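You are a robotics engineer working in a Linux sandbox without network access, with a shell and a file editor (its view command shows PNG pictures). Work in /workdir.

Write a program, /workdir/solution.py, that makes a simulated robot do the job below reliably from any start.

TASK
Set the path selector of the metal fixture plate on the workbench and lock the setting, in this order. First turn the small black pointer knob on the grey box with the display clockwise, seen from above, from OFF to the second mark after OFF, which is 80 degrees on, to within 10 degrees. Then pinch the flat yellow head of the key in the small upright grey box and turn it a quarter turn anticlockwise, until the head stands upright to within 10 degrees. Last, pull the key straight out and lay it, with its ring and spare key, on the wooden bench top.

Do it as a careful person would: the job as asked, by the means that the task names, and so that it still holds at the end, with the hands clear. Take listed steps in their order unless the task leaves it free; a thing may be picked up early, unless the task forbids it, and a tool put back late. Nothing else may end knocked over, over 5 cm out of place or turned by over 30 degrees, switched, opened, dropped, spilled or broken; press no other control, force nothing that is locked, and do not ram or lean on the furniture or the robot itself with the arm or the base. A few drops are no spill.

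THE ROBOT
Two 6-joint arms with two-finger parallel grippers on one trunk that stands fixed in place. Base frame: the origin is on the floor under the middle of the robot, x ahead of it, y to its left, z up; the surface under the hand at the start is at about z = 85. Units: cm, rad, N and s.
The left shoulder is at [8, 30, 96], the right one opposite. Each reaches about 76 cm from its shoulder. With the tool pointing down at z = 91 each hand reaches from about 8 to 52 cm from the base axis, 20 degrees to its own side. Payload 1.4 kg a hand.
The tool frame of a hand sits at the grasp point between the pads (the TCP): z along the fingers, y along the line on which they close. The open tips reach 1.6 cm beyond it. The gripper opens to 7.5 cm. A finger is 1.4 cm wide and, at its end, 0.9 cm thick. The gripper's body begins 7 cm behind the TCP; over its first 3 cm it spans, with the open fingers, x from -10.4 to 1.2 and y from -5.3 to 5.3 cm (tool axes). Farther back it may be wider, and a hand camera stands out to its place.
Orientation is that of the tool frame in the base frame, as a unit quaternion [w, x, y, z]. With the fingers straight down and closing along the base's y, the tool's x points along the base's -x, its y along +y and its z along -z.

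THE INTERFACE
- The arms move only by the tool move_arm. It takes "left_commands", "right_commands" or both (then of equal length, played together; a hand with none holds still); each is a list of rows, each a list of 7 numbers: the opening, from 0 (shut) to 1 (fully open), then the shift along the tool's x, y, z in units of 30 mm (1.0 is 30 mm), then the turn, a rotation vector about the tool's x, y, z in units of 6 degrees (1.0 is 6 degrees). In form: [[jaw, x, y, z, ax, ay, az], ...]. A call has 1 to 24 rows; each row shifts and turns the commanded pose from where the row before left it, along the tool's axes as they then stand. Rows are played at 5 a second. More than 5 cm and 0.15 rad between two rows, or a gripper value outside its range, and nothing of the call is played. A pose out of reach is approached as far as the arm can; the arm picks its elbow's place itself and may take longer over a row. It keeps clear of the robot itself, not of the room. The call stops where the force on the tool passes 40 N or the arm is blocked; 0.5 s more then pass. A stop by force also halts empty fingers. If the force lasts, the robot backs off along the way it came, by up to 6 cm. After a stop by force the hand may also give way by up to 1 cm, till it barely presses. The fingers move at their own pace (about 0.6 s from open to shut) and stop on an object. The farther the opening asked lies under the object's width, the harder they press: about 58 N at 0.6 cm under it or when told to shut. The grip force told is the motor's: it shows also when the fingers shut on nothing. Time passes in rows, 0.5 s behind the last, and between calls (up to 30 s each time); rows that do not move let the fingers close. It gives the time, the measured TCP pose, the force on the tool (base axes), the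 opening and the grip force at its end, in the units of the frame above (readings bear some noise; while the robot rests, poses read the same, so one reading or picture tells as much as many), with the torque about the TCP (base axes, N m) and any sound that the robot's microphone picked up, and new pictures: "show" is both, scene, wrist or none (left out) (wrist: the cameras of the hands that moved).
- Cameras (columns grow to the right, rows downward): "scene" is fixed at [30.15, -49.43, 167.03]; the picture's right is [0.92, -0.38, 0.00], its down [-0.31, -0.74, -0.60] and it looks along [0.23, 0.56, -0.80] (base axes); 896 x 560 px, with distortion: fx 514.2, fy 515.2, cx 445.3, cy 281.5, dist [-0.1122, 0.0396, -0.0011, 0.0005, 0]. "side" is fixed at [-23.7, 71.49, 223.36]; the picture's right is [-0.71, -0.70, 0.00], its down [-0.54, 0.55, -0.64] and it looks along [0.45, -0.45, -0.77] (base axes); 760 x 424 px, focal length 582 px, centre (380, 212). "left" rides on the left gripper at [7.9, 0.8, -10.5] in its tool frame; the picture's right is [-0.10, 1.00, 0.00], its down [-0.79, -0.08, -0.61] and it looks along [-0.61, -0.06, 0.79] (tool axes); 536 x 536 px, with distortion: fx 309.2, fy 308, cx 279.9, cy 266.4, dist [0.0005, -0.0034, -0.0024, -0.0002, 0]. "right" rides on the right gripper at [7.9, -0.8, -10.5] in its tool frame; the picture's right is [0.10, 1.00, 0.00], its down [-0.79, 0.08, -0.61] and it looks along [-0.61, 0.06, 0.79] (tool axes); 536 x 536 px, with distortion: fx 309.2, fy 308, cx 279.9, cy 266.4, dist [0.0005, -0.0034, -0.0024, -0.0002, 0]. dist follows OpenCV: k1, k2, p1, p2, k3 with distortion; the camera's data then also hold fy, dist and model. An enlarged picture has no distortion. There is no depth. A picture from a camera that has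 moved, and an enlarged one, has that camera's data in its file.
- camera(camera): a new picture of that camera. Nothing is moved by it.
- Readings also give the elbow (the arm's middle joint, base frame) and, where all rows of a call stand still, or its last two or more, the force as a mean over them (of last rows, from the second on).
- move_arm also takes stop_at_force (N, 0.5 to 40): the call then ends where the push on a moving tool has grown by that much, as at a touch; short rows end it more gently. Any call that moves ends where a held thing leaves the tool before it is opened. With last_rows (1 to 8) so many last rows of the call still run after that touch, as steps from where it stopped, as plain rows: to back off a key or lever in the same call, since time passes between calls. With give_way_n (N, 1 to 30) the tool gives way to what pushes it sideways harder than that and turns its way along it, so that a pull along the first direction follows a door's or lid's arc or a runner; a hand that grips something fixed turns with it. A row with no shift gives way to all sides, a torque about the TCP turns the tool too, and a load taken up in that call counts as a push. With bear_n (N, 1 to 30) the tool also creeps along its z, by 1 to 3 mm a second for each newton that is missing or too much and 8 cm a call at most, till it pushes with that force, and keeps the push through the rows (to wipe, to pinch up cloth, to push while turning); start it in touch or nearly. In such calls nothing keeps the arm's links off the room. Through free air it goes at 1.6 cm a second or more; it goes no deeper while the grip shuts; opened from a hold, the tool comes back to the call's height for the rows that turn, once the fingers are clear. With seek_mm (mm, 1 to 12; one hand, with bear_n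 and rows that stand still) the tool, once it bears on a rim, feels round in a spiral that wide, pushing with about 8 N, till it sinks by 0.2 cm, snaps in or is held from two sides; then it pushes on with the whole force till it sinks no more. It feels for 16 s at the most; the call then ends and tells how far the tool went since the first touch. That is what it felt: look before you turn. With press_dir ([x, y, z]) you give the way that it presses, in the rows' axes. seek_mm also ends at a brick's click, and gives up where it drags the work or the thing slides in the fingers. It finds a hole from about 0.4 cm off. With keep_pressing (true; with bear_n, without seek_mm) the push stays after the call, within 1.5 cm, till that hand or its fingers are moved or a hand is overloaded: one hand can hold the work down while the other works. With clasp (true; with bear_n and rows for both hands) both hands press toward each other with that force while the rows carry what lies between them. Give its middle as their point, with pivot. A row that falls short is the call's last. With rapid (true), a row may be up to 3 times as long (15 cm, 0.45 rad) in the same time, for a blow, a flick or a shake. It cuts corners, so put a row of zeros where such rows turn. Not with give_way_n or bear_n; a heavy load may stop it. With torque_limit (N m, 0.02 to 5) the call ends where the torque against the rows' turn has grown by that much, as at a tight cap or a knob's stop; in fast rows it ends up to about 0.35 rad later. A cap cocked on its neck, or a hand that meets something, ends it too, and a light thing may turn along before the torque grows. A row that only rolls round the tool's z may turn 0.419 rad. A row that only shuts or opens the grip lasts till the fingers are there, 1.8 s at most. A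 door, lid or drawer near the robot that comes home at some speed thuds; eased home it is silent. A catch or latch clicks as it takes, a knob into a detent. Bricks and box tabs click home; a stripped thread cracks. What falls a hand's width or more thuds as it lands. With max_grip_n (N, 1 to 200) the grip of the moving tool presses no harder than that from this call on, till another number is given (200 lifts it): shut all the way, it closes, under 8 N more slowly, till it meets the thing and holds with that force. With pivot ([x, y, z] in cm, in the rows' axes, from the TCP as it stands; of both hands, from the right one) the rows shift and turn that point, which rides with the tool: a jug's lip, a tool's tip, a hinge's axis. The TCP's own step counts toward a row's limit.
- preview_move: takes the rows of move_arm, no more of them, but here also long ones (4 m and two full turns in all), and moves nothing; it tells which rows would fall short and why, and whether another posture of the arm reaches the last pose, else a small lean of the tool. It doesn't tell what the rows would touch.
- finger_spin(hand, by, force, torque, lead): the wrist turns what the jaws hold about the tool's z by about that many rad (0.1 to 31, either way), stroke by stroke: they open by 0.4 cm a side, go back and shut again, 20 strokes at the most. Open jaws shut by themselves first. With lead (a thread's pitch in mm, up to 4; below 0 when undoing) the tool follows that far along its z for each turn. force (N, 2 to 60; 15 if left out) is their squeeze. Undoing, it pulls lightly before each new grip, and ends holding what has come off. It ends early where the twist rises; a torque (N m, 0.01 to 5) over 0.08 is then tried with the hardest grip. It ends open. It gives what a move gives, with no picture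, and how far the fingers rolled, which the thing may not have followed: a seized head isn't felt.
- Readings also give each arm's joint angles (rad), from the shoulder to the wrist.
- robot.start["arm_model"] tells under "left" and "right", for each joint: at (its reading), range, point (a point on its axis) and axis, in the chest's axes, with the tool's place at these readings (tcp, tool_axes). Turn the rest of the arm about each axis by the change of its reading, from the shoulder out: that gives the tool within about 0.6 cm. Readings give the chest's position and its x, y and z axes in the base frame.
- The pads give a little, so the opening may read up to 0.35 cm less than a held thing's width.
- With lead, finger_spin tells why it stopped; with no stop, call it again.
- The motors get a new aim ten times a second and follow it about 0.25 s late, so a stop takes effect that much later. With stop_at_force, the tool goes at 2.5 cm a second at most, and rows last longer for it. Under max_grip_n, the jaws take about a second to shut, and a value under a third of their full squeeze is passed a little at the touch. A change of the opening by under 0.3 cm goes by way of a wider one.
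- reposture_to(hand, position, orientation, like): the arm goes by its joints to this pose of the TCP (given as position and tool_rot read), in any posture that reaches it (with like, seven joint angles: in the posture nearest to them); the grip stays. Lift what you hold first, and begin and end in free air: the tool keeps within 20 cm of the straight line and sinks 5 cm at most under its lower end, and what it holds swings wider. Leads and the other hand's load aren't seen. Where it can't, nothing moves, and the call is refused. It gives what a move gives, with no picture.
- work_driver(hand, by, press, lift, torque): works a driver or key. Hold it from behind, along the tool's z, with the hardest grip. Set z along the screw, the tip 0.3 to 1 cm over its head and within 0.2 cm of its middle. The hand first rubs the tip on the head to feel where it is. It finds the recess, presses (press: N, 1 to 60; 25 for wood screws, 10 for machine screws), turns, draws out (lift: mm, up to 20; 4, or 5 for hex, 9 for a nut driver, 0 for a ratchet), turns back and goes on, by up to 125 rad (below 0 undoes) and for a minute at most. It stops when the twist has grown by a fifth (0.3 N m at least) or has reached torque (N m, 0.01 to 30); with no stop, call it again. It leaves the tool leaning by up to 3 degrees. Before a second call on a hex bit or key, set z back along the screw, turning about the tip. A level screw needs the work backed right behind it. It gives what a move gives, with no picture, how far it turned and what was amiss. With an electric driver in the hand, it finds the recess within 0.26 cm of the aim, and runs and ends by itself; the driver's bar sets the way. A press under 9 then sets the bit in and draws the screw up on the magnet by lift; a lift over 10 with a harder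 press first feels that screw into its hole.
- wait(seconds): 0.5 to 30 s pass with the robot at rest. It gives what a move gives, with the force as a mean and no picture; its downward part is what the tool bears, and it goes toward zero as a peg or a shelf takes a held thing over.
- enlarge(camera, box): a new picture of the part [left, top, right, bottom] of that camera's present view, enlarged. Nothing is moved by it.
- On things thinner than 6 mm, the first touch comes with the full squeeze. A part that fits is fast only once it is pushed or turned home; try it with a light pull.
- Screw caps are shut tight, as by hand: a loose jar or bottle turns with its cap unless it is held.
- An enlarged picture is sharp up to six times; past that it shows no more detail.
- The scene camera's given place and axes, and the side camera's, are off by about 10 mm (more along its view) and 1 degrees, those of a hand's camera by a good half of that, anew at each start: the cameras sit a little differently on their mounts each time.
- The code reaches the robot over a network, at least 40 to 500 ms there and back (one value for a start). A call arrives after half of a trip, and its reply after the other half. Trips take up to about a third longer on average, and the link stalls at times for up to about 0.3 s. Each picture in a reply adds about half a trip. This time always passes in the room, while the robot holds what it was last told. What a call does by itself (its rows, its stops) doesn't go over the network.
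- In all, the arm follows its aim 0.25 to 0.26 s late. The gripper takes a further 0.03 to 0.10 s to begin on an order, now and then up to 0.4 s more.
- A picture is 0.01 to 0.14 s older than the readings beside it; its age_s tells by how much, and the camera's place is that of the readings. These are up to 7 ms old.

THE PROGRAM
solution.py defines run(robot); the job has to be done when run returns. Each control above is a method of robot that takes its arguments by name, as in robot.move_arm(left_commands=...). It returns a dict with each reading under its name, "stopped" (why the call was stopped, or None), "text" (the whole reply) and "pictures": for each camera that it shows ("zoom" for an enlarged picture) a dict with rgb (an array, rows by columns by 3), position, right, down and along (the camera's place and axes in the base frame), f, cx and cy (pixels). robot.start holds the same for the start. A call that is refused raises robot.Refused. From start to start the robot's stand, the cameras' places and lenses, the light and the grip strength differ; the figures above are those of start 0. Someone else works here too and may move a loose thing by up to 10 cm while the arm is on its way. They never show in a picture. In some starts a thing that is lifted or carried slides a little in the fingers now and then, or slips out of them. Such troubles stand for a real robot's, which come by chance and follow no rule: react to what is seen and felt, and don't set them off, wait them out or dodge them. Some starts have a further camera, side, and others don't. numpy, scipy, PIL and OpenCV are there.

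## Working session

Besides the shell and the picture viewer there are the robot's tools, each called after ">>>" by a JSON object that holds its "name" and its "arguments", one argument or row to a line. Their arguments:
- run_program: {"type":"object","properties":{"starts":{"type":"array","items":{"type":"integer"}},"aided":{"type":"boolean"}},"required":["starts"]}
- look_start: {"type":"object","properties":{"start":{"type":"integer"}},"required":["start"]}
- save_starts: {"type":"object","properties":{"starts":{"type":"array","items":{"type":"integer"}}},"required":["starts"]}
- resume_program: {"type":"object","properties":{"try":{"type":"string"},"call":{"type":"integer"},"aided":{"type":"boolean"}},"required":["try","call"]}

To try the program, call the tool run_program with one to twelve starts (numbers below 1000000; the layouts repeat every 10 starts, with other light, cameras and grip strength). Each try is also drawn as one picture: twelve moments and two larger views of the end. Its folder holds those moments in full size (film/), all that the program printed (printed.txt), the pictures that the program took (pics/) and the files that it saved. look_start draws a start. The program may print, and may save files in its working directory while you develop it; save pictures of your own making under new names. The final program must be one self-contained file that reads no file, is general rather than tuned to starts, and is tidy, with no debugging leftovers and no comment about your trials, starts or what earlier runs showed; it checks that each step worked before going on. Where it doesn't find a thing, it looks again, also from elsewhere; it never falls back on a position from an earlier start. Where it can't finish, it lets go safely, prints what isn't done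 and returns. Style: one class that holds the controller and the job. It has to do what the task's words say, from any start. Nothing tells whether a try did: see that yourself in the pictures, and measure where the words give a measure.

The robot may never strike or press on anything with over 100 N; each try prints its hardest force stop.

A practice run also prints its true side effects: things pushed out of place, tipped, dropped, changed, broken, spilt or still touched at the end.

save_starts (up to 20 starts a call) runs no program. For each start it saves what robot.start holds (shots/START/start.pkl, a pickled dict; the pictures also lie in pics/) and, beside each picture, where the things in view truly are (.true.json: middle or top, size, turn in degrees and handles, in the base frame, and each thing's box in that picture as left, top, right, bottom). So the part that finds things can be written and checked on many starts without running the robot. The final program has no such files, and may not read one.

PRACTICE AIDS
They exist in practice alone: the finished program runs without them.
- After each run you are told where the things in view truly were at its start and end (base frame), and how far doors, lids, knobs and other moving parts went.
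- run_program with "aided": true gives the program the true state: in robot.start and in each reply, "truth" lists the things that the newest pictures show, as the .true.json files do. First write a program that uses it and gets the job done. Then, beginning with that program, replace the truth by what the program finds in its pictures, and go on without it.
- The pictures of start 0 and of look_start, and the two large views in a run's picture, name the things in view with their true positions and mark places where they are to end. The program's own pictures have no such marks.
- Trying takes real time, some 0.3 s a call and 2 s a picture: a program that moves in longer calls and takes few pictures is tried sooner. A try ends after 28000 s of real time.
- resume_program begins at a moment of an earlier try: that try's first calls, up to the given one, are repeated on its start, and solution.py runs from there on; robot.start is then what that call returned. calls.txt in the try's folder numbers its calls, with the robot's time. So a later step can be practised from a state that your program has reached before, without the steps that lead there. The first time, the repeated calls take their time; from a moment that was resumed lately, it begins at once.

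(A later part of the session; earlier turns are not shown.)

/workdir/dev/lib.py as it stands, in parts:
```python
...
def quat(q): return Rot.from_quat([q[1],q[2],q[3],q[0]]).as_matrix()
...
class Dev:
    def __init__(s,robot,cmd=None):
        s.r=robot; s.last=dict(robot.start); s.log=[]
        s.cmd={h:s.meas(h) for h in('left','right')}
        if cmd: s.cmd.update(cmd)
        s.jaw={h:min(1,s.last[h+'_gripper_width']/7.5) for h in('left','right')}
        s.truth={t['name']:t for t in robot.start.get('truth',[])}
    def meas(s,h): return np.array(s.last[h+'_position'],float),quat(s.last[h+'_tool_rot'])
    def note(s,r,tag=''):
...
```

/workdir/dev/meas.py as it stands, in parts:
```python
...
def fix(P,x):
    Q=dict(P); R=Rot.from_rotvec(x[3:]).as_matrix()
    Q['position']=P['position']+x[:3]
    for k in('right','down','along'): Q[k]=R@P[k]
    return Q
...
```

View /tmp/m.png

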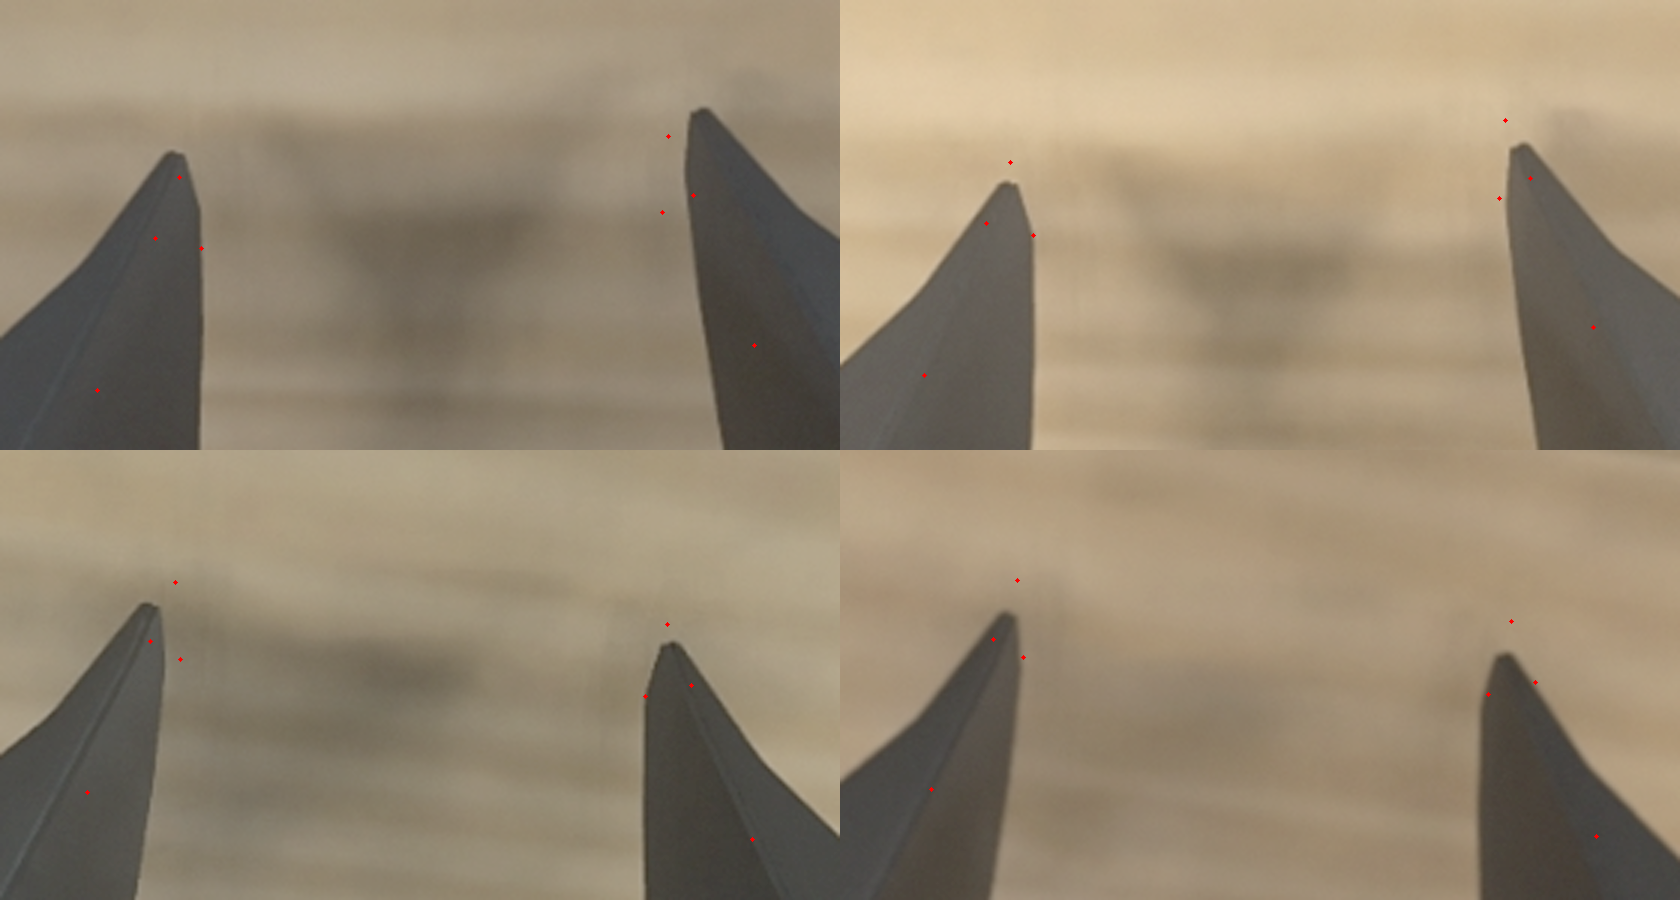

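```bash
cd /workdir/dev; cat > vis.py <<'EOF'
import cv2
import numpy as np
from scipy.spatial.transform import Rotation

DARK, PLAIN, LIGHT = -1, 0, 1


def turn(rotvec_deg):
    """Pose that turns about the origin by a rotation vector in degrees."""
    pose = np.eye(4)
    pose[:3, :3] = Rotation.from_rotvec(rotvec_deg, degrees=True).as_matrix()
    return pose


def shift(offset):
    pose = np.eye(4)
    pose[:3, 3] = offset
    return pose


def carry(pose, points):
    return np.asarray(points, float) @ pose[:3, :3].T + pose[:3, 3]


def gap(start, end):
    """Shift (cm) and rotation vector (degrees) from one pose to another, in the first one's axes."""
    step = np.linalg.inv(start) @ end
    return step[:3, 3], Rotation.from_matrix(step[:3, :3]).as_rotvec(degrees=True)


def prism(section, low, high, shade=PLAIN, pose=np.eye(4)):
    """Convex solid: an anticlockwise section in x and y, drawn out from z = low to high."""
    section = np.asarray(section, float)
    n = len(section)
    side = np.roll(section, -1, axis=0) - section
    normals = np.vstack([np.c_[side[:, 1], -side[:, 0], np.zeros(n)], [0, 0, -1], [0, 0, 1]])
    normals = normals / np.linalg.norm(normals, axis=1, keepdims=True) @ pose[:3, :3].T
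    corners = carry(pose, np.r_[np.c_[section, np.full(n, low)], np.c_[section, np.full(n, high)]])
    i = np.arange(n)
    j = (i + 1) % n
    return {
        "normals": normals,
        "levels": np.sum(normals * corners[np.r_[i, 0, n]], axis=1),
        "ends": corners[np.r_[np.c_[i, j], np.c_[i + n, j + n], np.c_[j, j + n]]],
        "faces": np.r_[np.c_[i, np.full(n, n)], np.c_[i, np.full(n, n + 1)], np.c_[i, j]],
        "shade": shade,
    }


def block(xs, ys, zs, shade=PLAIN, pose=np.eye(4)):
    return prism([(xs[0], ys[0]), (xs[1], ys[0]), (xs[1], ys[1]), (xs[0], ys[1])], *zs, shade, pose)


def drum(middle, radius, zs, shade=PLAIN, pose=np.eye(4)):
    angles = np.arange(24) * np.pi / 12
    return prism(np.c_[np.cos(angles), np.sin(angles)] * radius + middle, *zs, shade, pose)


def hidden(solids, eye, points):
    """Which of the points lie behind one of the solids, seen from the eye."""
    rays = points - eye
    reach = 1 - 0.12 / np.linalg.norm(rays, axis=1)
    covered = np.zeros(len(points), bool)
    for solid in solids:
        slope = rays @ solid["normals"].T + 1e-12
        crossing = (solid["levels"] - 0.03 - solid["normals"] @ eye) / slope
        enter = np.where(slope < 0, crossing, 0).max(axis=1)
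        leave = np.where(slope > 0, crossing, np.inf).min(axis=1)
        covered |= enter < np.minimum(leave, reach)
    return covered


def outline(solids, eye, focal, others=()):
    """Points about 4 px apart on the solids' visible edges: place, direction, way out of the solid, shade."""
    rows = []
    for solid in solids:
        facing = (solid["normals"] @ eye > solid["levels"])[solid["faces"]]
        normals = solid["normals"][solid["faces"]]
        rim = facing[:, 0] != facing[:, 1]
        crease = facing.all(axis=1) & (np.sum(normals[:, 0] * normals[:, 1], axis=1) < 0.5)
        for k in np.flatnonzero(rim | (crease & (solid["shade"] == PLAIN))):
            a, b = solid["ends"][k]
            count = np.linalg.norm(b - a) * focal / np.linalg.norm((a + b) / 2 - eye) / 4
            count = int(count + (k * 0.618) % 1)
            tail = np.r_[(b - a) / np.linalg.norm(b - a), normals[k].sum(axis=0), solid["shade"]]
            rows += [np.r_[a + (b - a) * (m + 0.5) / count, tail] for m in range(count)]
    rows = np.reshape(rows, (-1, 10))
    return rows[~hidden([*solids, *others], eye, rows[:, :3])]


def camera_pose(picture):
    pose = shift(picture["position"])
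    pose[:3, :3] = Rotation.from_matrix(np.c_[picture["right"], picture["down"], picture["along"]]).as_matrix()
    return pose


def project(picture, camera, points):
    """Pixels of the points, for a camera at that pose; far outside the picture for those behind it."""
    local = (np.asarray(points, float) - camera[:3, 3]) @ camera[:3, :3]
    ahead = local[..., 2] > np.maximum(0.5, np.hypot(local[..., 0], local[..., 1]) / 1.5)
    depth = np.where(ahead, local[..., 2], 1e9)
    x, y = local[..., 0] / depth, local[..., 1] / depth
    k1, k2, p1, p2, k3 = picture.get("dist", np.zeros(5))
    r2 = x * x + y * y
    radial = 1 + r2 * (k1 + r2 * (k2 + r2 * k3))
    u = (x * radial + 2 * p1 * x * y + p2 * (r2 + 2 * x * x)) * picture["f"] + picture["cx"]
    v = (y * radial + 2 * p2 * x * y + p1 * (r2 + 2 * y * y)) * picture.get("fy", picture["f"]) + picture["cy"]
    return np.where(ahead[..., None], np.stack([u, v], axis=-1), -1e4)


def within(picture, pixels, margin=3):
    size = np.array(picture["rgb"].shape[1::-1])
    return np.all((pixels >= margin) & (pixels < size - margin), axis=-1)


def find_edges(picture, camera, samples, reach):
    """Searches across each sample's edge. Gives the samples in view, their normals in the picture,
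    and for each pixel step along the normal the offset and the strength of an edge there."""
    pixels = project(picture, camera, samples[:, :3])
    along = project(picture, camera, samples[:, :3] + 0.01 * samples[:, 3:6]) - pixels
    outward = project(picture, camera, samples[:, :3] + 0.01 * samples[:, 6:9]) - pixels
    length = np.linalg.norm(along, axis=1)
    seen = within(picture, pixels) & (length > 1e-3)
    samples, pixels, along = samples[seen], pixels[seen], along[seen] / length[seen, None]
    normals = along[:, ::-1] * [1, -1]
    normals *= np.where(np.sum(normals * outward[seen], axis=1) < 0, -1, 1)[:, None]
    steps = np.arange(-reach - 2, reach + 3)
    if not len(samples):
        return samples, normals, np.zeros((0, 1)), np.zeros((0, 1))
    image = cv2.GaussianBlur(picture["rgb"].astype(np.float32), (0, 0), 0.6)
    profile = 0
    for slide in (-1.5, 0, 1.5):
        grid = (pixels + slide * along)[:, None] + steps[:, None] * normals[:, None]
        profile += cv2.remap(image, grid.astype(np.float32), None, cv2.INTER_LINEAR, borderMode=cv2.BORDER_REPLICATE) / 3
    change = profile[:, 2:] - profile[:, :-2]
    size = np.linalg.norm(change, axis=2)
    before, middle, after = size[:, :-2], size[:, 1:-1], size[:, 2:]
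    peak = (middle > before) & (middle >= after) & (samples[:, 9:] * change[:, 1:-1].sum(axis=2) <= 0)
    offsets = steps[2:-2] + 0.5 * (after - before) / np.where(peak, 2 * middle - before - after, np.inf)
    contrast = middle / (profile[:, 2:-2].mean(axis=2) + 25)
    return samples, normals, offsets, peak * contrast ** 2 / (contrast ** 2 + 0.15 ** 2)


def align(picture, camera, samples, spread, blurs, expected=None):
    """Moves the camera's pose until the model's edge samples lie on edges of the picture.
    spread (cm, degrees) says how far it is thought to be from the expected pose; blurs are the
    search widths in px, wide to narrow. Gives the pose and the share of samples that lie on an edge."""
    expected = camera if expected is None else expected
    trust = np.diag(np.repeat(spread, 3) ** -2.0)
    share = 0.0
    for blur in blurs:
        seen, normals, offsets, strength = find_edges(picture, camera, samples, int(3 * blur) + 1)
        if len(seen) < 20:
            return camera, 0.0
        pixels = project(picture, camera, seen[:, :3])
        nudged = [camera @ shift(d[:3]) @ turn(d[3:]) for d in 1e-3 * np.eye(6)]
        slopes = np.array([np.sum((project(picture, c, seen[:, :3]) - pixels) * normals, axis=1) for c in nudged]).T / 1e-3
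        slopes[np.abs(slopes).max(axis=1) > 1e5] = 0
        home = np.concatenate(gap(camera, expected))
        step = np.zeros(6)
        for _ in range(6):
            pull = strength * np.exp(-0.5 * ((offsets - (slopes @ step)[:, None]) / blur) ** 2)
            total = pull.sum(axis=1)
            weighted = slopes.T * (total / (total + 0.2) / (2 + blur) ** 2)
            wanted = np.sum(pull * offsets, axis=1) / (total + 1e-9)
            step = np.linalg.solve(weighted @ slopes + trust, weighted @ wanted + trust @ home)
        camera = camera @ shift(step[:3]) @ turn(step[3:])
        share = np.mean(np.any((strength > 0.3) & (np.abs(offsets - (slopes @ step)[:, None]) < 1.2), axis=1))
    return camera, share
EOF
cat > model.py <<'EOF'
from vis import *
M0=dict(px0=0,px1=27,py0=-22,py1=22,pz=1.5,kx0=3.1,kx1=6.7,ky=3,kz=12,br=1.5,bx=1.8,
 dx0=3,dx1=23.5,dy0=-21,dy1=-10,dz=6,ex0=13,ex1=17.5,ey0=-20.1,ey1=-10.9,ez=6.2,sb=0.5,
 cr=1.5,cz=6.8,cyr=1.15,sr=1.42,sz=6.5,pr=0.9,colr=1.7,c0=0.9,c1=3.0,capr=1.3,cap=0.5,fr=1.5,fz=1.9,
 lx=2.8,lw=0.8,ll=1.5,bolt=1.5,boltr=0.65,boltz=2.0,kb0=1.3,kb1=1.8,kbw=0.45,kbz=7.8,kzc=9.1,hr=1.05,hx0=-1.35,hx1=0.7,hz=0.2)
POSTS=[(6.5,16,7.5),(20.5,15,17.5),(10.5,6,11.5),(22,2,22.5),(5.5,-4,6.5),(17.5,-6,14.5)]
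def solids(m):
    g=type('g',(),m)
    S=[block((g.px0,g.px1),(g.py0,g.py1),(0,g.pz)),block((g.kx0,g.kx1),(6-g.ky,6+g.ky),(g.pz,g.kz)),
       drum((0,0),g.br,(g.bx,g.kx0),DARK,shift((0,6,g.kzc))@turn((0,90,0))),
       block((g.dx0,g.dx1),(g.dy0,g.dy1),(g.pz,g.dz)),block((g.ex0,g.ex1),(g.ey0,g.ey1),(g.dz,g.ez),DARK),
       block((g.ex0+g.sb,g.ex1-g.sb),(g.ey0+g.sb,g.ey1-g.sb),(g.ez,g.ez+.01),LIGHT),
       drum((6,-18.8),g.cr,(g.dz,g.cz),DARK),drum((6,-18.8),g.cyr,(g.cz,7),LIGHT),drum((7.5,-13.5),g.sr,(g.dz,g.sz),DARK),
       block((-g.kb0,g.kb1),(-g.kbw,g.kbw),(g.sz,g.kbz),DARK,shift((7.5,-13.5,0))@turn((0,0,60))),
       prism([(g.hx0,-.6),(-.9,-g.hr),(.28,-g.hr),(g.hx1,-.4),(g.hx1,.4),(.28,g.hr),(-.9,g.hr),(g.hx0,.6)],-g.hz,g.hz,PLAIN,shift((0,6,g.kzc)))]
    for x,y,z in POSTS:
        S+=[drum((x,y),g.pr,(g.fz,z-g.c1)),drum((x,y),g.colr,(z-g.c1,z-g.c0),DARK),drum((x,y),g.capr,(z-g.cap,z)),drum((x,y),g.fr,(g.pz,g.fz)),
            block((x-g.lx-g.lw,x-g.lx+g.lw),(y-g.ll,y+g.ll),(g.pz,g.pz+.01),LIGHT)]
    for x in(g.px0+g.bolt,g.px1-g.bolt):
        for y in(g.py0+g.bolt,g.py1-g.bolt): S.append(drum((x,y),g.boltr,(g.pz,g.boltz),DARK))
    return S
def draw(P,cam,smp,k=1,col=(255,0,0),im=None):
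    if im is None:
        im=cv2.resize(P['rgb'],None,fx=k,fy=k,interpolation=cv2.INTER_CUBIC); im=(255*(im/255.)**0.75).astype(np.uint8)
    for u in project(P,cam,smp[:,:3]):
        if within(P,u,0): cv2.circle(im,(int(((u[0]+.5)*k-.5)*16),int(((u[1]+.5)*k-.5)*16)),14,col,-1,cv2.LINE_AA,4)
    return im
def origin(s): return np.array([[63,5,85],[58,0,85],[58,5,85]][[0,1,2,0,1,2,0,1,2,0][s%10]],float)
EOF
cat > fit1.py <<'EOF'
from model import *
import pickle,time
np.set_printoptions(precision=2,suppress=True,linewidth=170)
def load(run): return [r['pictures']['zoom'] for t,r in pickle.load(open(f'/workdir/runs/{run}/log.pkl','rb')) if 'zoom' in r.get('pictures',{})]
S=solids(M0); V=[]
for s in (3,18,14):
    Z=load(f'004_start{s}')[:6]
    P=pickle.load(open(f'../shots/{s}/start.pkl','rb'))['pictures']['scene']
    cam=shift(-origin(s))@camera_pose(P); best=None
    smp=outline(S,cam[:3,3],P['f'])
    for a in(-1,0,1):
      for b in(-1,0,1):
        c,q=align(P,cam@turn((a,b,0)),smp,(1,1),(5,3,2,1),cam)
        if best is None or q>best[1]: best=c,q
    c,q=best; print(s,q,gap(cam,c))
    for z in Z:
        t=time.time();smp=outline(S,c[:3,3],z['f']); c2,q=align(z,c,smp,(.5,.5),(6,4,3,2)); print('  ',len(smp),q,gap(c,c2),time.time()-t)
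        V.append((z,c2))
pickle.dump(V,open('views.pkl','wb'))
ims=[draw(*V[i],outline(S,V[i][1][:3,3],V[i][0]['f'])) for i in(13,14)]
cv2.imwrite('/tmp/m.png',np.hstack(ims)[...,::-1])
EOF
python3 fit1.py
```

```text
3 0.7892906815020863 (array([ 0.23, -0.18, -1.07]), array([ 0.19,  0.44, -0.92]))
   2775 0.6749482401656315 (array([-0.07, -0.26, -0.27]), array([-0.11, -0.01,  0.02])) 0.33450794219970703
   5241 0.45484266448712707 (array([-0.23, -0.13, -0.38]), array([-0.04,  0.05, -0.07])) 0.5347082614898682
   6420 0.5589519650655022 (array([ 0.35,  0.13, -0.37]), array([ 0.11, -0.23,  0.1 ])) 0.4715559482574463
   4224 0.6697247706422018 (array([-0.04,  0.04,  0.01]), array([ 0.02,  0.01, -0.08])) 0.4366140365600586
   11306 0.39496314496314494 (array([ 0.61,  0.3 , -0.16]), array([ 0.2 , -0.36,  0.16])) 0.7616221904754639
   9248 0.29070422535211266 (array([-0.47,  0.05,  0.41]), array([0.01, 0.38, 0.29])) 0.6873447895050049
18 0.7297056199821588 (array([ 0.05,  0.37, -0.57]), array([ 0.03,  0.48, -0.07]))
   2863 0.6267978803936411 (array([ 0.07,  0.14, -0.09]), array([ 0.09, -0.04,  0.03])) 0.3796694278717041
   6705 0.4318906605922551 (array([-0.2 ,  0.57, -0.78]), array([0.26, 0.14, 0.16])) 0.6535608768463135
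   5617 0.40425531914893614 (array([ 0.1 , -0.34, -0.03]), array([-0.2 , -0.08,  0.06])) 0.5996575355529785
   4038 0.5535353535353535 (array([0.14, 0.21, 0.04]), array([ 0.14, -0.12,  0.04])) 0.5517683029174805
   10043 0.3565937315198108 (array([-0.78, -0.54,  0.22]), array([-0.28,  0.42, -0.32])) 0.8029694557189941
   11566 0.23812664907651715 (array([-2.03,  1.13, -0.32]), array([ 0.61,  1.16, -0.14])) 0.7994825839996338
14 0.7383177570093458 (array([-0.36, -0.52, -0.1 ]), array([-0.01,  0.46,  0.03]))
   2995 0.6459016393442623 (array([-0.35, -0.47, -0.24]), array([-0.24,  0.14, -0.05])) 0.45987510681152344
   6062 0.40657276995305164 (array([-0.43, -0.99, -0.97]), array([-0.44,  0.03, -0.05])) 0.5684165954589844
   6484 0.5105913503971756 (array([ 0.07, -0.34, -0.44]), array([-0.16, -0.09, -0.01])) 0.5742063522338867
   4546 0.6539961013645225 (array([ 0.05, -0.16,  0.01]), array([-0.08, -0.06, -0.11])) 0.5574929714202881
   11242 0.44387755102040816 (array([ 0.33, -0.84,  0.03]), array([-0.45, -0.2 ,  0.16])) 0.9214229583740234
   10355 0.29684055841293167 (array([ 1.2 , -2.67, -1.31]), array([-1.23, -0.84,  0.96])) 0.8411974906921387
```

View /tmp/m.png

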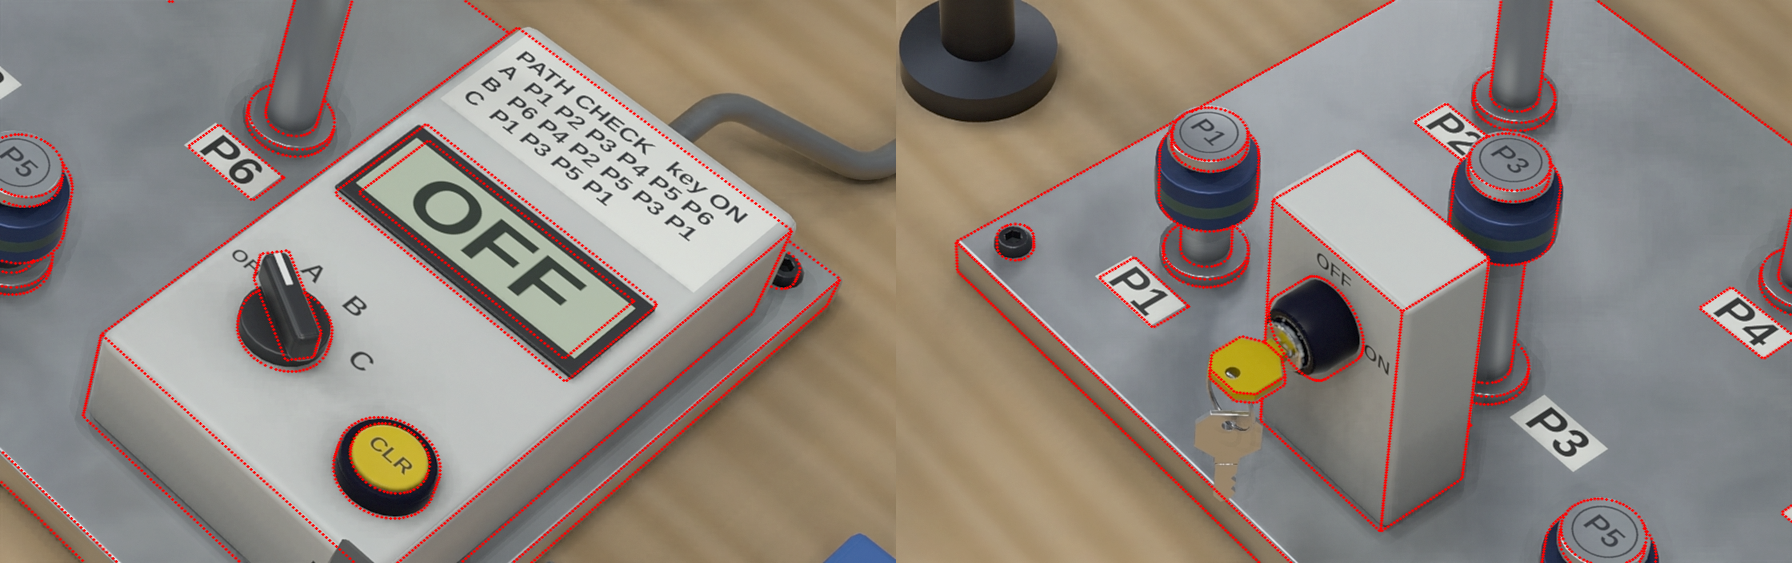

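```bash
cd /workdir/dev; python3 - <<'EOF'
s=open('model.py').read()
s=s.replace("sb=0.5,","sb=0.45,sby=0.7,l3x=10.5,l3y=2.2,").replace("(g.ey0+g.sb,g.ey1-g.sb)","(g.ey0+g.sby,g.ey1-g.sby)")
s=s.replace("""block((x-g.lx-g.lw,x-g.lx+g.lw),(y-g.ll,y+g.ll),(g.pz,g.pz+.01),LIGHT)]""","""block((-g.lw,g.lw),(-g.ll,g.ll),(g.pz,g.pz+.01),LIGHT,shift((g.l3x,g.l3y,0) if z==11.5 else (x-g.lx,y,0)))]""")
open('model.py','w').write(s)
EOF
cat > ba.py <<'EOF'
from model import *
import pickle,json
np.set_printoptions(precision=2,suppress=True,linewidth=170)
def outline_ids(S,eye,focal,P,cam):
    rows=[]
    for si,solid in enumerate(S):
        facing=(solid["normals"]@eye>solid["levels"])[solid["faces"]]; normals=solid["normals"][solid["faces"]]
        rim=facing[:,0]!=facing[:,1]; crease=facing.all(axis=1)&(np.sum(normals[:,0]*normals[:,1],axis=1)<0.5)
        for k in np.flatnonzero(rim|(crease&(solid["shade"]==PLAIN))):
            a,b=solid["ends"][k]; count=int(np.linalg.norm(b-a)*focal/np.linalg.norm((a+b)/2-eye)/5+(k*.618)%1)
            tail=np.r_[(b-a)/np.linalg.norm(b-a),normals[k].sum(axis=0),solid["shade"]]
            rows+=[np.r_[a+(b-a)*(m+.5)/count,tail,si,k,(m+.5)/count] for m in range(count)]
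    rows=np.array(rows); rows=rows[within(P,project(P,cam,rows[:,:3]),4)]
    return rows[~hidden(S,eye,rows[:,:3])]
def pts(S,ids):
    E=np.concatenate([s['ends'] for s in S]); off=np.r_[0,np.cumsum([len(s['ends']) for s in S])]
    e=E[off[ids[:,0].astype(int)]+ids[:,1].astype(int)]
    return e[:,0]+(e[:,1]-e[:,0])*ids[:,2:]
def bundle(m,groups,blurs,fixed=(),solids=solids):
    # groups: list of [cam,[pictures]]
    keys=[k for k in m if k not in fixed]; m0=dict(m)
    for bl in blurs:
        S=solids(m); Sd=[solids({**m,k:m[k]+1e-3}) for k in keys]; nk=len(keys)
        H=np.zeros((nk+6*len(groups),)*2); b=np.zeros(len(H)); sh=[]
        for gi,(cam,pics) in enumerate(groups):
            for P in pics:
                rows=outline_ids(S,cam[:3,3],P['f'],P,cam)
                mm=P['f']/np.median(np.linalg.norm(rows[:,:3]-cam[:3,3],axis=1))/10
                blur=max(1,bl*mm)
                tag=rows[:,:10].copy()
                seen,n,off,st=find_edges(P,cam,tag,int(3*blur)+1)
                keep=np.isin(rows[:,0]+rows[:,1]*1e3+rows[:,2]*1e6,seen[:,0]+seen[:,1]*1e3+seen[:,2]*1e6); rows=rows[keep]
                if len(rows)!=len(seen): continue
                u=project(P,cam,seen[:,:3])
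                J=np.array([np.sum((project(P,cam,pts(s,rows[:,10:]))-u)*n,1) for s in Sd]+[np.sum((project(P,cam@shift(d[:3])@turn(d[3:]),seen[:,:3])-u)*n,1) for d in 1e-3*np.eye(6)]).T/1e-3
                pull=st*np.exp(-.5*(off/blur)**2); tot=pull.sum(1); w=tot/(tot+.2)/(1+.3*mm)**2; t=(pull*off).sum(1)/(tot+1e-9)
                ix=np.r_[np.arange(nk),nk+6*gi+np.arange(6)]
                H[np.ix_(ix,ix)]+=(J.T*w)@J; b[ix]+=(J.T*w)@t
                sh.append(np.mean(np.any((st>.3)&(np.abs(off)<1.2),1)))
        H+=np.diag(np.r_[np.full(nk,30.),np.full(6*len(groups),1.)]); b[:nk]+=30*np.array([m0[k]-m[k] for k in keys])
        x=np.linalg.solve(H,b)*1.3
        m={**m,**{k:m[k]+x[i] for i,k in enumerate(keys)}}
        for gi,g in enumerate(groups): d=x[nk+6*gi:][:6]; g[0]=g[0]@shift(d[:3])@turn(d[3:])
        print(bl,np.mean(sh))
    return m
if __name__=='__main__':
    V=pickle.load(open('views.pkl','rb'))
    groups=[[V[6*i][1],[v[0] for v in V[6*i:6*i+6]]] for i in range(3)]
    S=solids(M0)
    for s in (0,1,4,5,9,10,15,17):
        P=pickle.load(open(f'../shots/{s}/start.pkl','rb'))['pictures']['scene']
        cam=shift(-origin(s))@camera_pose(P); smp=outline(S,cam[:3,3],P['f'])
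        c,q=max((align(P,cam@turn((a,b,0)),smp,(1,1),(5,3,2,1),cam) for a in(-1,0,1) for b in(-1,0,1)),key=lambda r:r[1])
        print(s,round(q,2),*gap(cam,c))
        if s==10: groups.append([c,[P]+[dict(json.load(open(f'../runs/002_start10/pics/00{i}_zoom.json')),rgb=cv2.imread(f'../runs/002_start10/pics/00{i}_zoom.png')[...,::-1].copy()) for i in(1,2)]])
        else: groups.append([c,[P]])
    m=bundle(M0,groups,(2,2,1.5,1.5,1,1,.7,.7,.5,.5))
    print({k:round(float(v),2) for k,v in m.items()}); json.dump(m,open('m1.json','w')); pickle.dump(groups,open('groups.pkl','wb'))
    S=solids(m)
    ims=[draw(P,c,outline(S,c[:3,3],P['f'])) for c,P in((groups[2][0],groups[2][1][5]),(groups[2][0],groups[2][1][4]))]
    cv2.imwrite('/tmp/m.png',np.hstack(ims)[...,::-1])
EOF
time python3 ba.py
```

```text
0 0.81 [ 0.22 -0.67  1.78] [ 0.09  0.93 -0.75]
1 0.81 [0.23 0.85 0.05] [0.67 0.44 0.32]
4 0.76 [-1.03  0.2  -1.71] [-0.29  0.25  0.61]
5 0.73 [-0.    0.55 -0.02] [-0.37 -0.17  0.18]
9 0.84 [-0.09  0.14  0.13] [0.53 0.15 0.47]
10 0.78 [ 0.47 -0.38  0.38] [-0.63 -0.17  0.35]
15 0.81 [-0.72 -0.33  0.3 ] [-0.5  -0.18  0.04]
17 0.78 [ 0.12 -0.24  0.43] [-1.42  0.28 -0.72]
2 0.5267090072549784
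2 0.6367261490729116
1.5 0.6543735602057549
1.5 0.6796723787535812
1 0.6886200515086466
1 0.7024011609462804
0.7 0.7108340415156197
0.7 0.7292932161692788
0.5 0.7422150880011021
0.5 0.7502981845637653
{'px0': 0.09, 'px1': 26.86, 'py0': -21.9, 'py1': 21.87, 'pz': 1.64, 'kx0': 3.15, 'kx1': 6.65, 'ky': 3.1, 'kz': 12.01, 'br': 1.3, 'bx': 1.59, 'dx0': 3.13, 'dx1': 23.82, 'dy0': -20.89, 'dy1': -10.16, 'dz': 6.02, 'ex0': 13.09, 'ex1': 17.13, 'ey0': -20.13, 'ey1': -10.88, 'ez': 6.35, 'sb': 0.52, 'sby': 0.33, 'l3x': 10.51, 'l3y': 2.42, 'cr': 1.43, 'cz': 6.87, 'cyr': 1.09, 'sr': 1.34, 'sz': 6.74, 'pr': 0.89, 'colr': 1.78, 'c0': 1.11, 'c1': 2.88, 'capr': 1.39, 'cap': 0.48, 'fr': 1.58, 'fz': 2.11, 'lx': 2.89, 'lw': 0.8, 'll': 1.5, 'bolt': 1.39, 'boltr': 0.67, 'boltz': 1.87, 'kb0': 1.6, 'kb1': 1.59, 'kbw': 0.36, 'kbz': 7.93, 'kzc': 9.14, 'hr': 1.02, 'hx0': -1.39, 'hx1': 0.97, 'hz': 0.18}
real	1m47.672s
user	2m15.360s
sys	0m2.194s
```

View /tmp/m.png

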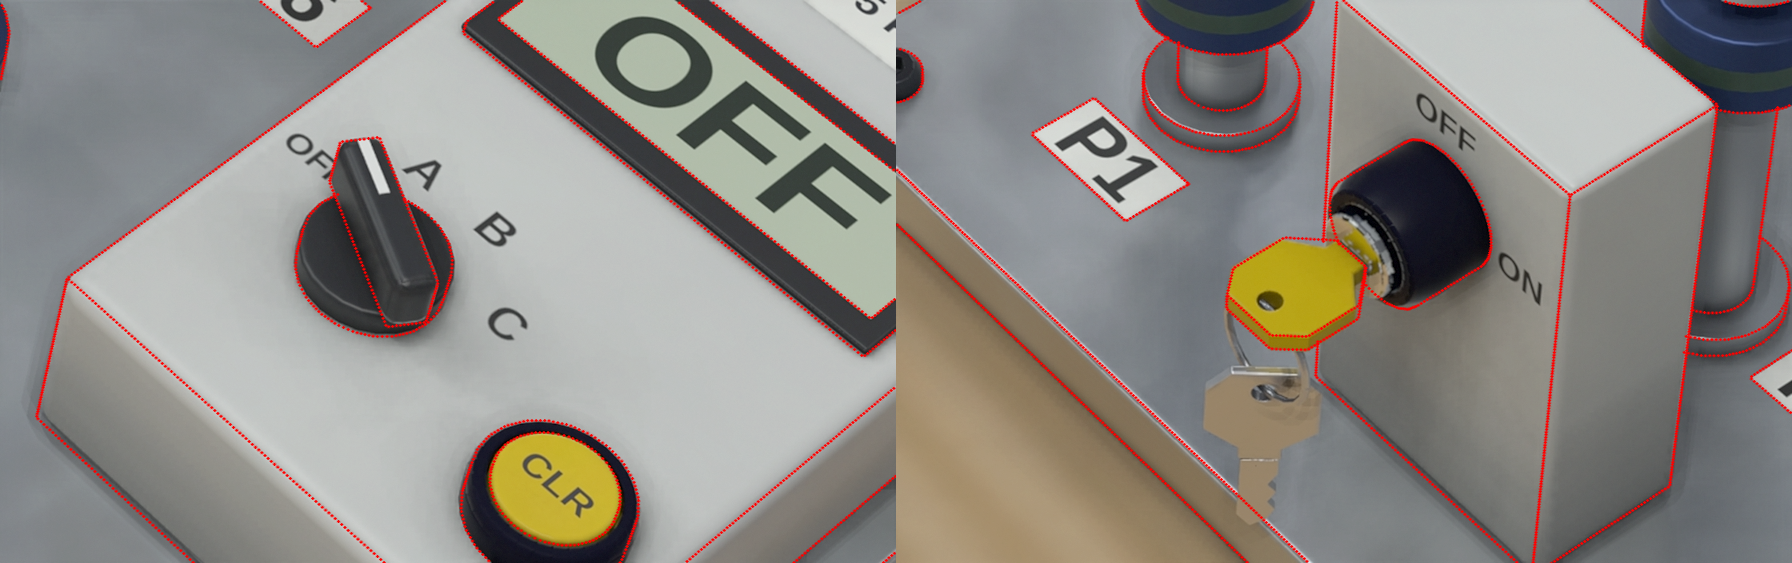

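```bash
cd /workdir/dev
cat > fing.py <<'EOF'
from model import *
import pickle,json
from lib import quat
np.set_printoptions(precision=2,suppress=True,linewidth=170)
# polyline: slanted inner edge end, tip -x corner, tip +x corner, tip outer corner, outer kink
def line(f): return np.array([[f[0],0,f[1]],[f[2],0,f[3]],[f[4],0,f[3]],[f[4],f[5],f[3]],[f[4],f[6],-0.8]])
def samples(f,w,n=(30,8,3,22)):
    rows=[]
    for side in(-1,1):
        L=(line(f)+[0,w/2,0])*[1,side,1]
        for a,b,k,out in zip(L[:-1],L[1:],n,[(0,-1,0),(0,-1,0),(1,0,1),(0,1,0)]):
            for t in(np.arange(k)+.5)/k: rows.append(np.r_[a+(b-a)*t,(b-a)/np.linalg.norm(b-a),np.array(out)*[1,side,1],DARK])
    return np.array(rows)
f=np.array([-3.5,-1.2,-0.7,1.5,0.6,0.25,1.0]); f0=f.copy()
V=[]
for s in range(20):
    S=pickle.load(open(f'../shots/{s}/start.pkl','rb'))
    for h in('left','right'):
        P=S['pictures'][h]; T=shift(S[h+'_position']); T[:3,:3]=quat(S[h+'_tool_rot'])
        nom=np.linalg.inv(T)@camera_pose(P)
        V.append([P,nom,nom,S[h+'_gripper_width']])
for h in (0,1):
    t=np.array([v[1][:3,3] for v in V[h::2]]); print(t.mean(0),t.std(0))
tr=np.diag(np.repeat((.35,.35),3)**-2.)
for it in range(12):
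    H=np.zeros((7+6*len(V),)*2); b=np.zeros(len(H)); qs=[]
    for i,v in enumerate(V):
        P,nom,cam,w=v; smp=samples(f,w)
        cam,q=align(P,cam,smp,(.35,.35),(8,5,3,2,1) if it<2 else (2,1),nom); v[2]=cam; qs.append(q)
        seen,n,off,st=find_edges(P,cam,smp,6); blur=2 if it<5 else 1
        u=project(P,cam,smp[:,:3])
        J=np.array([np.sum((project(P,cam,samples(f+d,w)[:,:3])-u)*n,1) for d in 1e-3*np.eye(7)]+[np.sum((project(P,cam@shift(d[:3])@turn(d[3:]),smp[:,:3])-u)*n,1) for d in 1e-3*np.eye(6)]).T/1e-3
        pull=st*np.exp(-.5*(off/blur)**2); tot=pull.sum(1); wt=tot/(tot+.2)/2; t=(pull*off).sum(1)/(tot+1e-9)
        ix=np.r_[np.arange(7),7+6*i+np.arange(6)]
        H[np.ix_(ix,ix)]+=(J.T*wt)@J; b[ix]+=(J.T*wt)@t
        H[np.ix_(ix[7:],ix[7:])]+=tr; b[ix[7:]]+=tr@np.concatenate(gap(cam,nom))
    H[:7,:7]+=np.diag([1000,1,1,1,1,1,1])
    x=np.linalg.solve(H,b); f+=x[:7]
    for i,v in enumerate(V): d=x[7+6*i:][:6]; v[2]=v[2]@shift(d[:3])@turn(d[3:])
print(f,np.min(qs),np.mean(qs))
G=np.array([np.r_[v[2][:3,3]-v[1][:3,3],gap(v[1],v[2])[1]] for v in V]); print(G[::2].mean(0),G[1::2].mean(0),G.std(0)); print(G[:8])
ims=[draw(v[0],v[2],samples(f,v[3]),3)[570:930,400:1300] for v in (V[0],V[21])]
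cv2.imwrite('/tmp/m.png',np.hstack(ims)[...,::-1])
EOF
time python3 fing.py
```

```text
[  7.93   0.75 -10.56] [0.11 0.08 0.02]
[  7.93  -0.76 -10.49] [0.03 0.03 0.02]
[-3.5  -2.43 -0.72  1.52  0.57  0.27  0.68] 0.9682539682539683 0.9962301587301589
[-0.16 -0.04  0.18  0.02  0.02  0.  ] [ 0.16 -0.05 -0.18  0.01 -0.03 -0.02] [0.44 0.36 0.56 0.08 0.12 0.25]
[[-0.67 -0.21  0.11 -0.08 -0.06 -0.11]
 [-0.39  0.14  0.22 -0.06 -0.07 -0.17]
 [ 0.27  0.66 -0.02  0.07  0.24  0.29]
 [-0.35  0.36  0.44 -0.01  0.09 -0.02]
 [-0.95  0.03  0.57 -0.07  0.14  0.12]
 [ 0.33  0.07 -0.53  0.09  0.07  0.45]
 [ 0.27 -0.21 -0.38  0.04 -0.02  0.15]
 [ 0.09  0.42  0.03  0.    0.19  0.25]]
real	0m26.288s
user	0m21.423s
sys	0m5.021s
```

View /tmp/m.png

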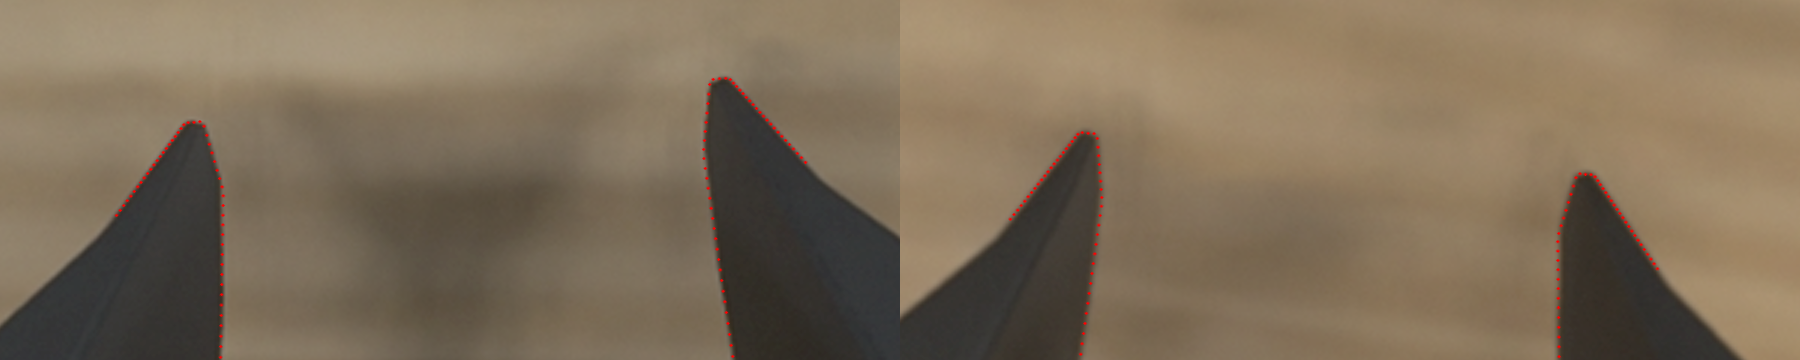

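```bash
cd /workdir/dev; cat >> vis.py <<'EOF'


def finger_edges(opening):
    """Edge samples of the two fingertips as the hand's camera sees them, in the tool frame."""
    corners = np.array([(-3.43, 0, -2.35), (-0.65, 0, 1.6), (0.65, 0, 1.6), (0.65, 0.27, 1.6), (0.65, 0.68, -0.72)])
    outward = [(0, -1, 0), (0, -1, 0), (1, 0, 1), (0, 1, 0)]
    rows = []
    for side in ([1, 1, 1], [1, -1, 1]):
        line = (corners + [0, opening / 2, 0]) * side
        for a, b, count, out in zip(line, line[1:], (30, 8, 3, 22), outward):
            tail = np.r_[(b - a) / np.linalg.norm(b - a), np.multiply(out, side), DARK]
            rows += [np.r_[a + (b - a) * (m + 0.5) / count, tail] for m in range(count)]
    return np.array(rows)


def gripper_solids(tool, opening):
    """Bulky stand-ins for the fingers and the gripper's body, for what they hide."""
    profile = [(0.9, 1.9), (-0.9, 1.9), (-9, -8), (1.4, -8)]
    solids = [block((-10.4, 1.8), (-6.5, 6.5), (-12, -5.5), pose=tool)]
    for side in (1, -1):
        plate = tool @ shift((0, side * opening / 2, 0)) @ turn((90, 0, 0))
        solids.append(prism(profile, *sorted((side * 0.2, -side * 1.0)), pose=plate))
        solids.append(block((-4, 1.2), sorted((side * opening / 2, side * (opening / 2 + 3))), (-8, -1.5), pose=tool))
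    return solids
EOF
cat > trk.py <<'EOF'
from model import *
import pickle,json,sys,time
from lib import quat
np.set_printoptions(precision=2,suppress=True,linewidth=170)
def readpose(r,h): T=shift(r[h+'_position']); T[:3,:3]=quat(r[h+'_tool_rot']); return T
def mount(S,h):
    P=S['pictures'][h]; nom=np.linalg.inv(readpose(S,h))@camera_pose(P)
    return align(P,nom,finger_edges(S[h+'_gripper_width']),(.5,.35),(10,8,5,3,2,1,1))[0]
if __name__=='__main__':
    s=0; S0=pickle.load(open(f'../shots/{s}/start.pkl','rb')); S=solids(json.load(open('m1.json')))
    ims=[]
    for tag,r in pickle.load(open('../runs/003_start0/log.pkl','rb')):
        for h in('left','right'):
            if h not in r.get('pictures',{}): continue
            P=r['pictures'][h]; M=mount(S0,h); T=shift(-origin(s))@readpose(r,h); cam=T@M
            smp=outline(S,cam[:3,3],P['f'],gripper_solids(T,r[h+'_gripper_width']))
            t=time.time()
            res=sorted((align(P,cam@turn((a,b,0)),smp,(1,4),(8,5,3,2,1),cam) for a in(-4,0,4) for b in(-4,0,4)),key=lambda r:-r[1])
            c=res[0][0]; smp=outline(S,c[:3,3],P['f'],gripper_solids(c@np.linalg.inv(M),r[h+'_gripper_width']))
            c,q=align(P,c,smp,(1,4),(3,2,1,1),cam); T2=c@np.linalg.inv(M)
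            print(tag,h,np.array([x[1] for x in res]),round(q,2),within(P,project(P,c,smp[:,:3])).sum(),'dp',T2[:3,3]-T[:3,3],'tool',*gap(T,T2),(np.linalg.inv(readpose(r,h))@camera_pose(P))[:3,3])
            ims.append(draw(P,c,smp)[:330])
    ims.append(ims[0]*0)
    cv2.imwrite('/tmp/m.png',np.vstack([np.hstack(ims[:3]),np.hstack(ims[3:6])])[...,::-1])
EOF
time python3 trk.py
```

```text
a1 left [0.77 0.77 0.39 0.39 0.23 0.22 0.21 0.2  0.18] 0.79 1061 dp [-0.05  0.18 -0.34] tool [0.33 0.19 0.1 ] [ 1.59  1.27 -0.4 ] [  7.91   0.77 -10.63]
b left [0.84 0.83 0.46 0.44 0.41 0.32 0.28 0.26 0.22] 0.84 766 dp [ 0.66  0.13 -0.31] tool [-0.1  -0.31  0.66] [ 0.61 -1.22  0.43] [  7.96   0.88 -10.65]
c left [0.8  0.54 0.44 0.44 0.42 0.39 0.35 0.3  0.23] 0.79 825 dp [ 0.53  0.03 -0.35] tool [-0.15 -0.35  0.5 ] [ 0.42 -1.47  0.39] [  7.96   0.85 -10.63]
e right [0.78 0.78 0.4  0.34 0.3  0.26 0.25 0.23 0.19] 0.78 1050 dp [ 0.21 -0.39 -0.44] tool [ 0.4  -0.44  0.17] [ 0.21  0.88 -3.2 ] [  7.88  -0.74 -10.43]
f right [0.61 0.45 0.29 0.27 0.26 0.25 0.19 0.16 0.15] 0.63 1429 dp [ 0.24 -0.06 -0.43] tool [ 0.38 -0.23  0.23] [-0.06  0.6  -2.47] [  7.88  -0.75 -10.42]
real	0m5.527s
user	0m5.513s
sys	0m0.208s
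```

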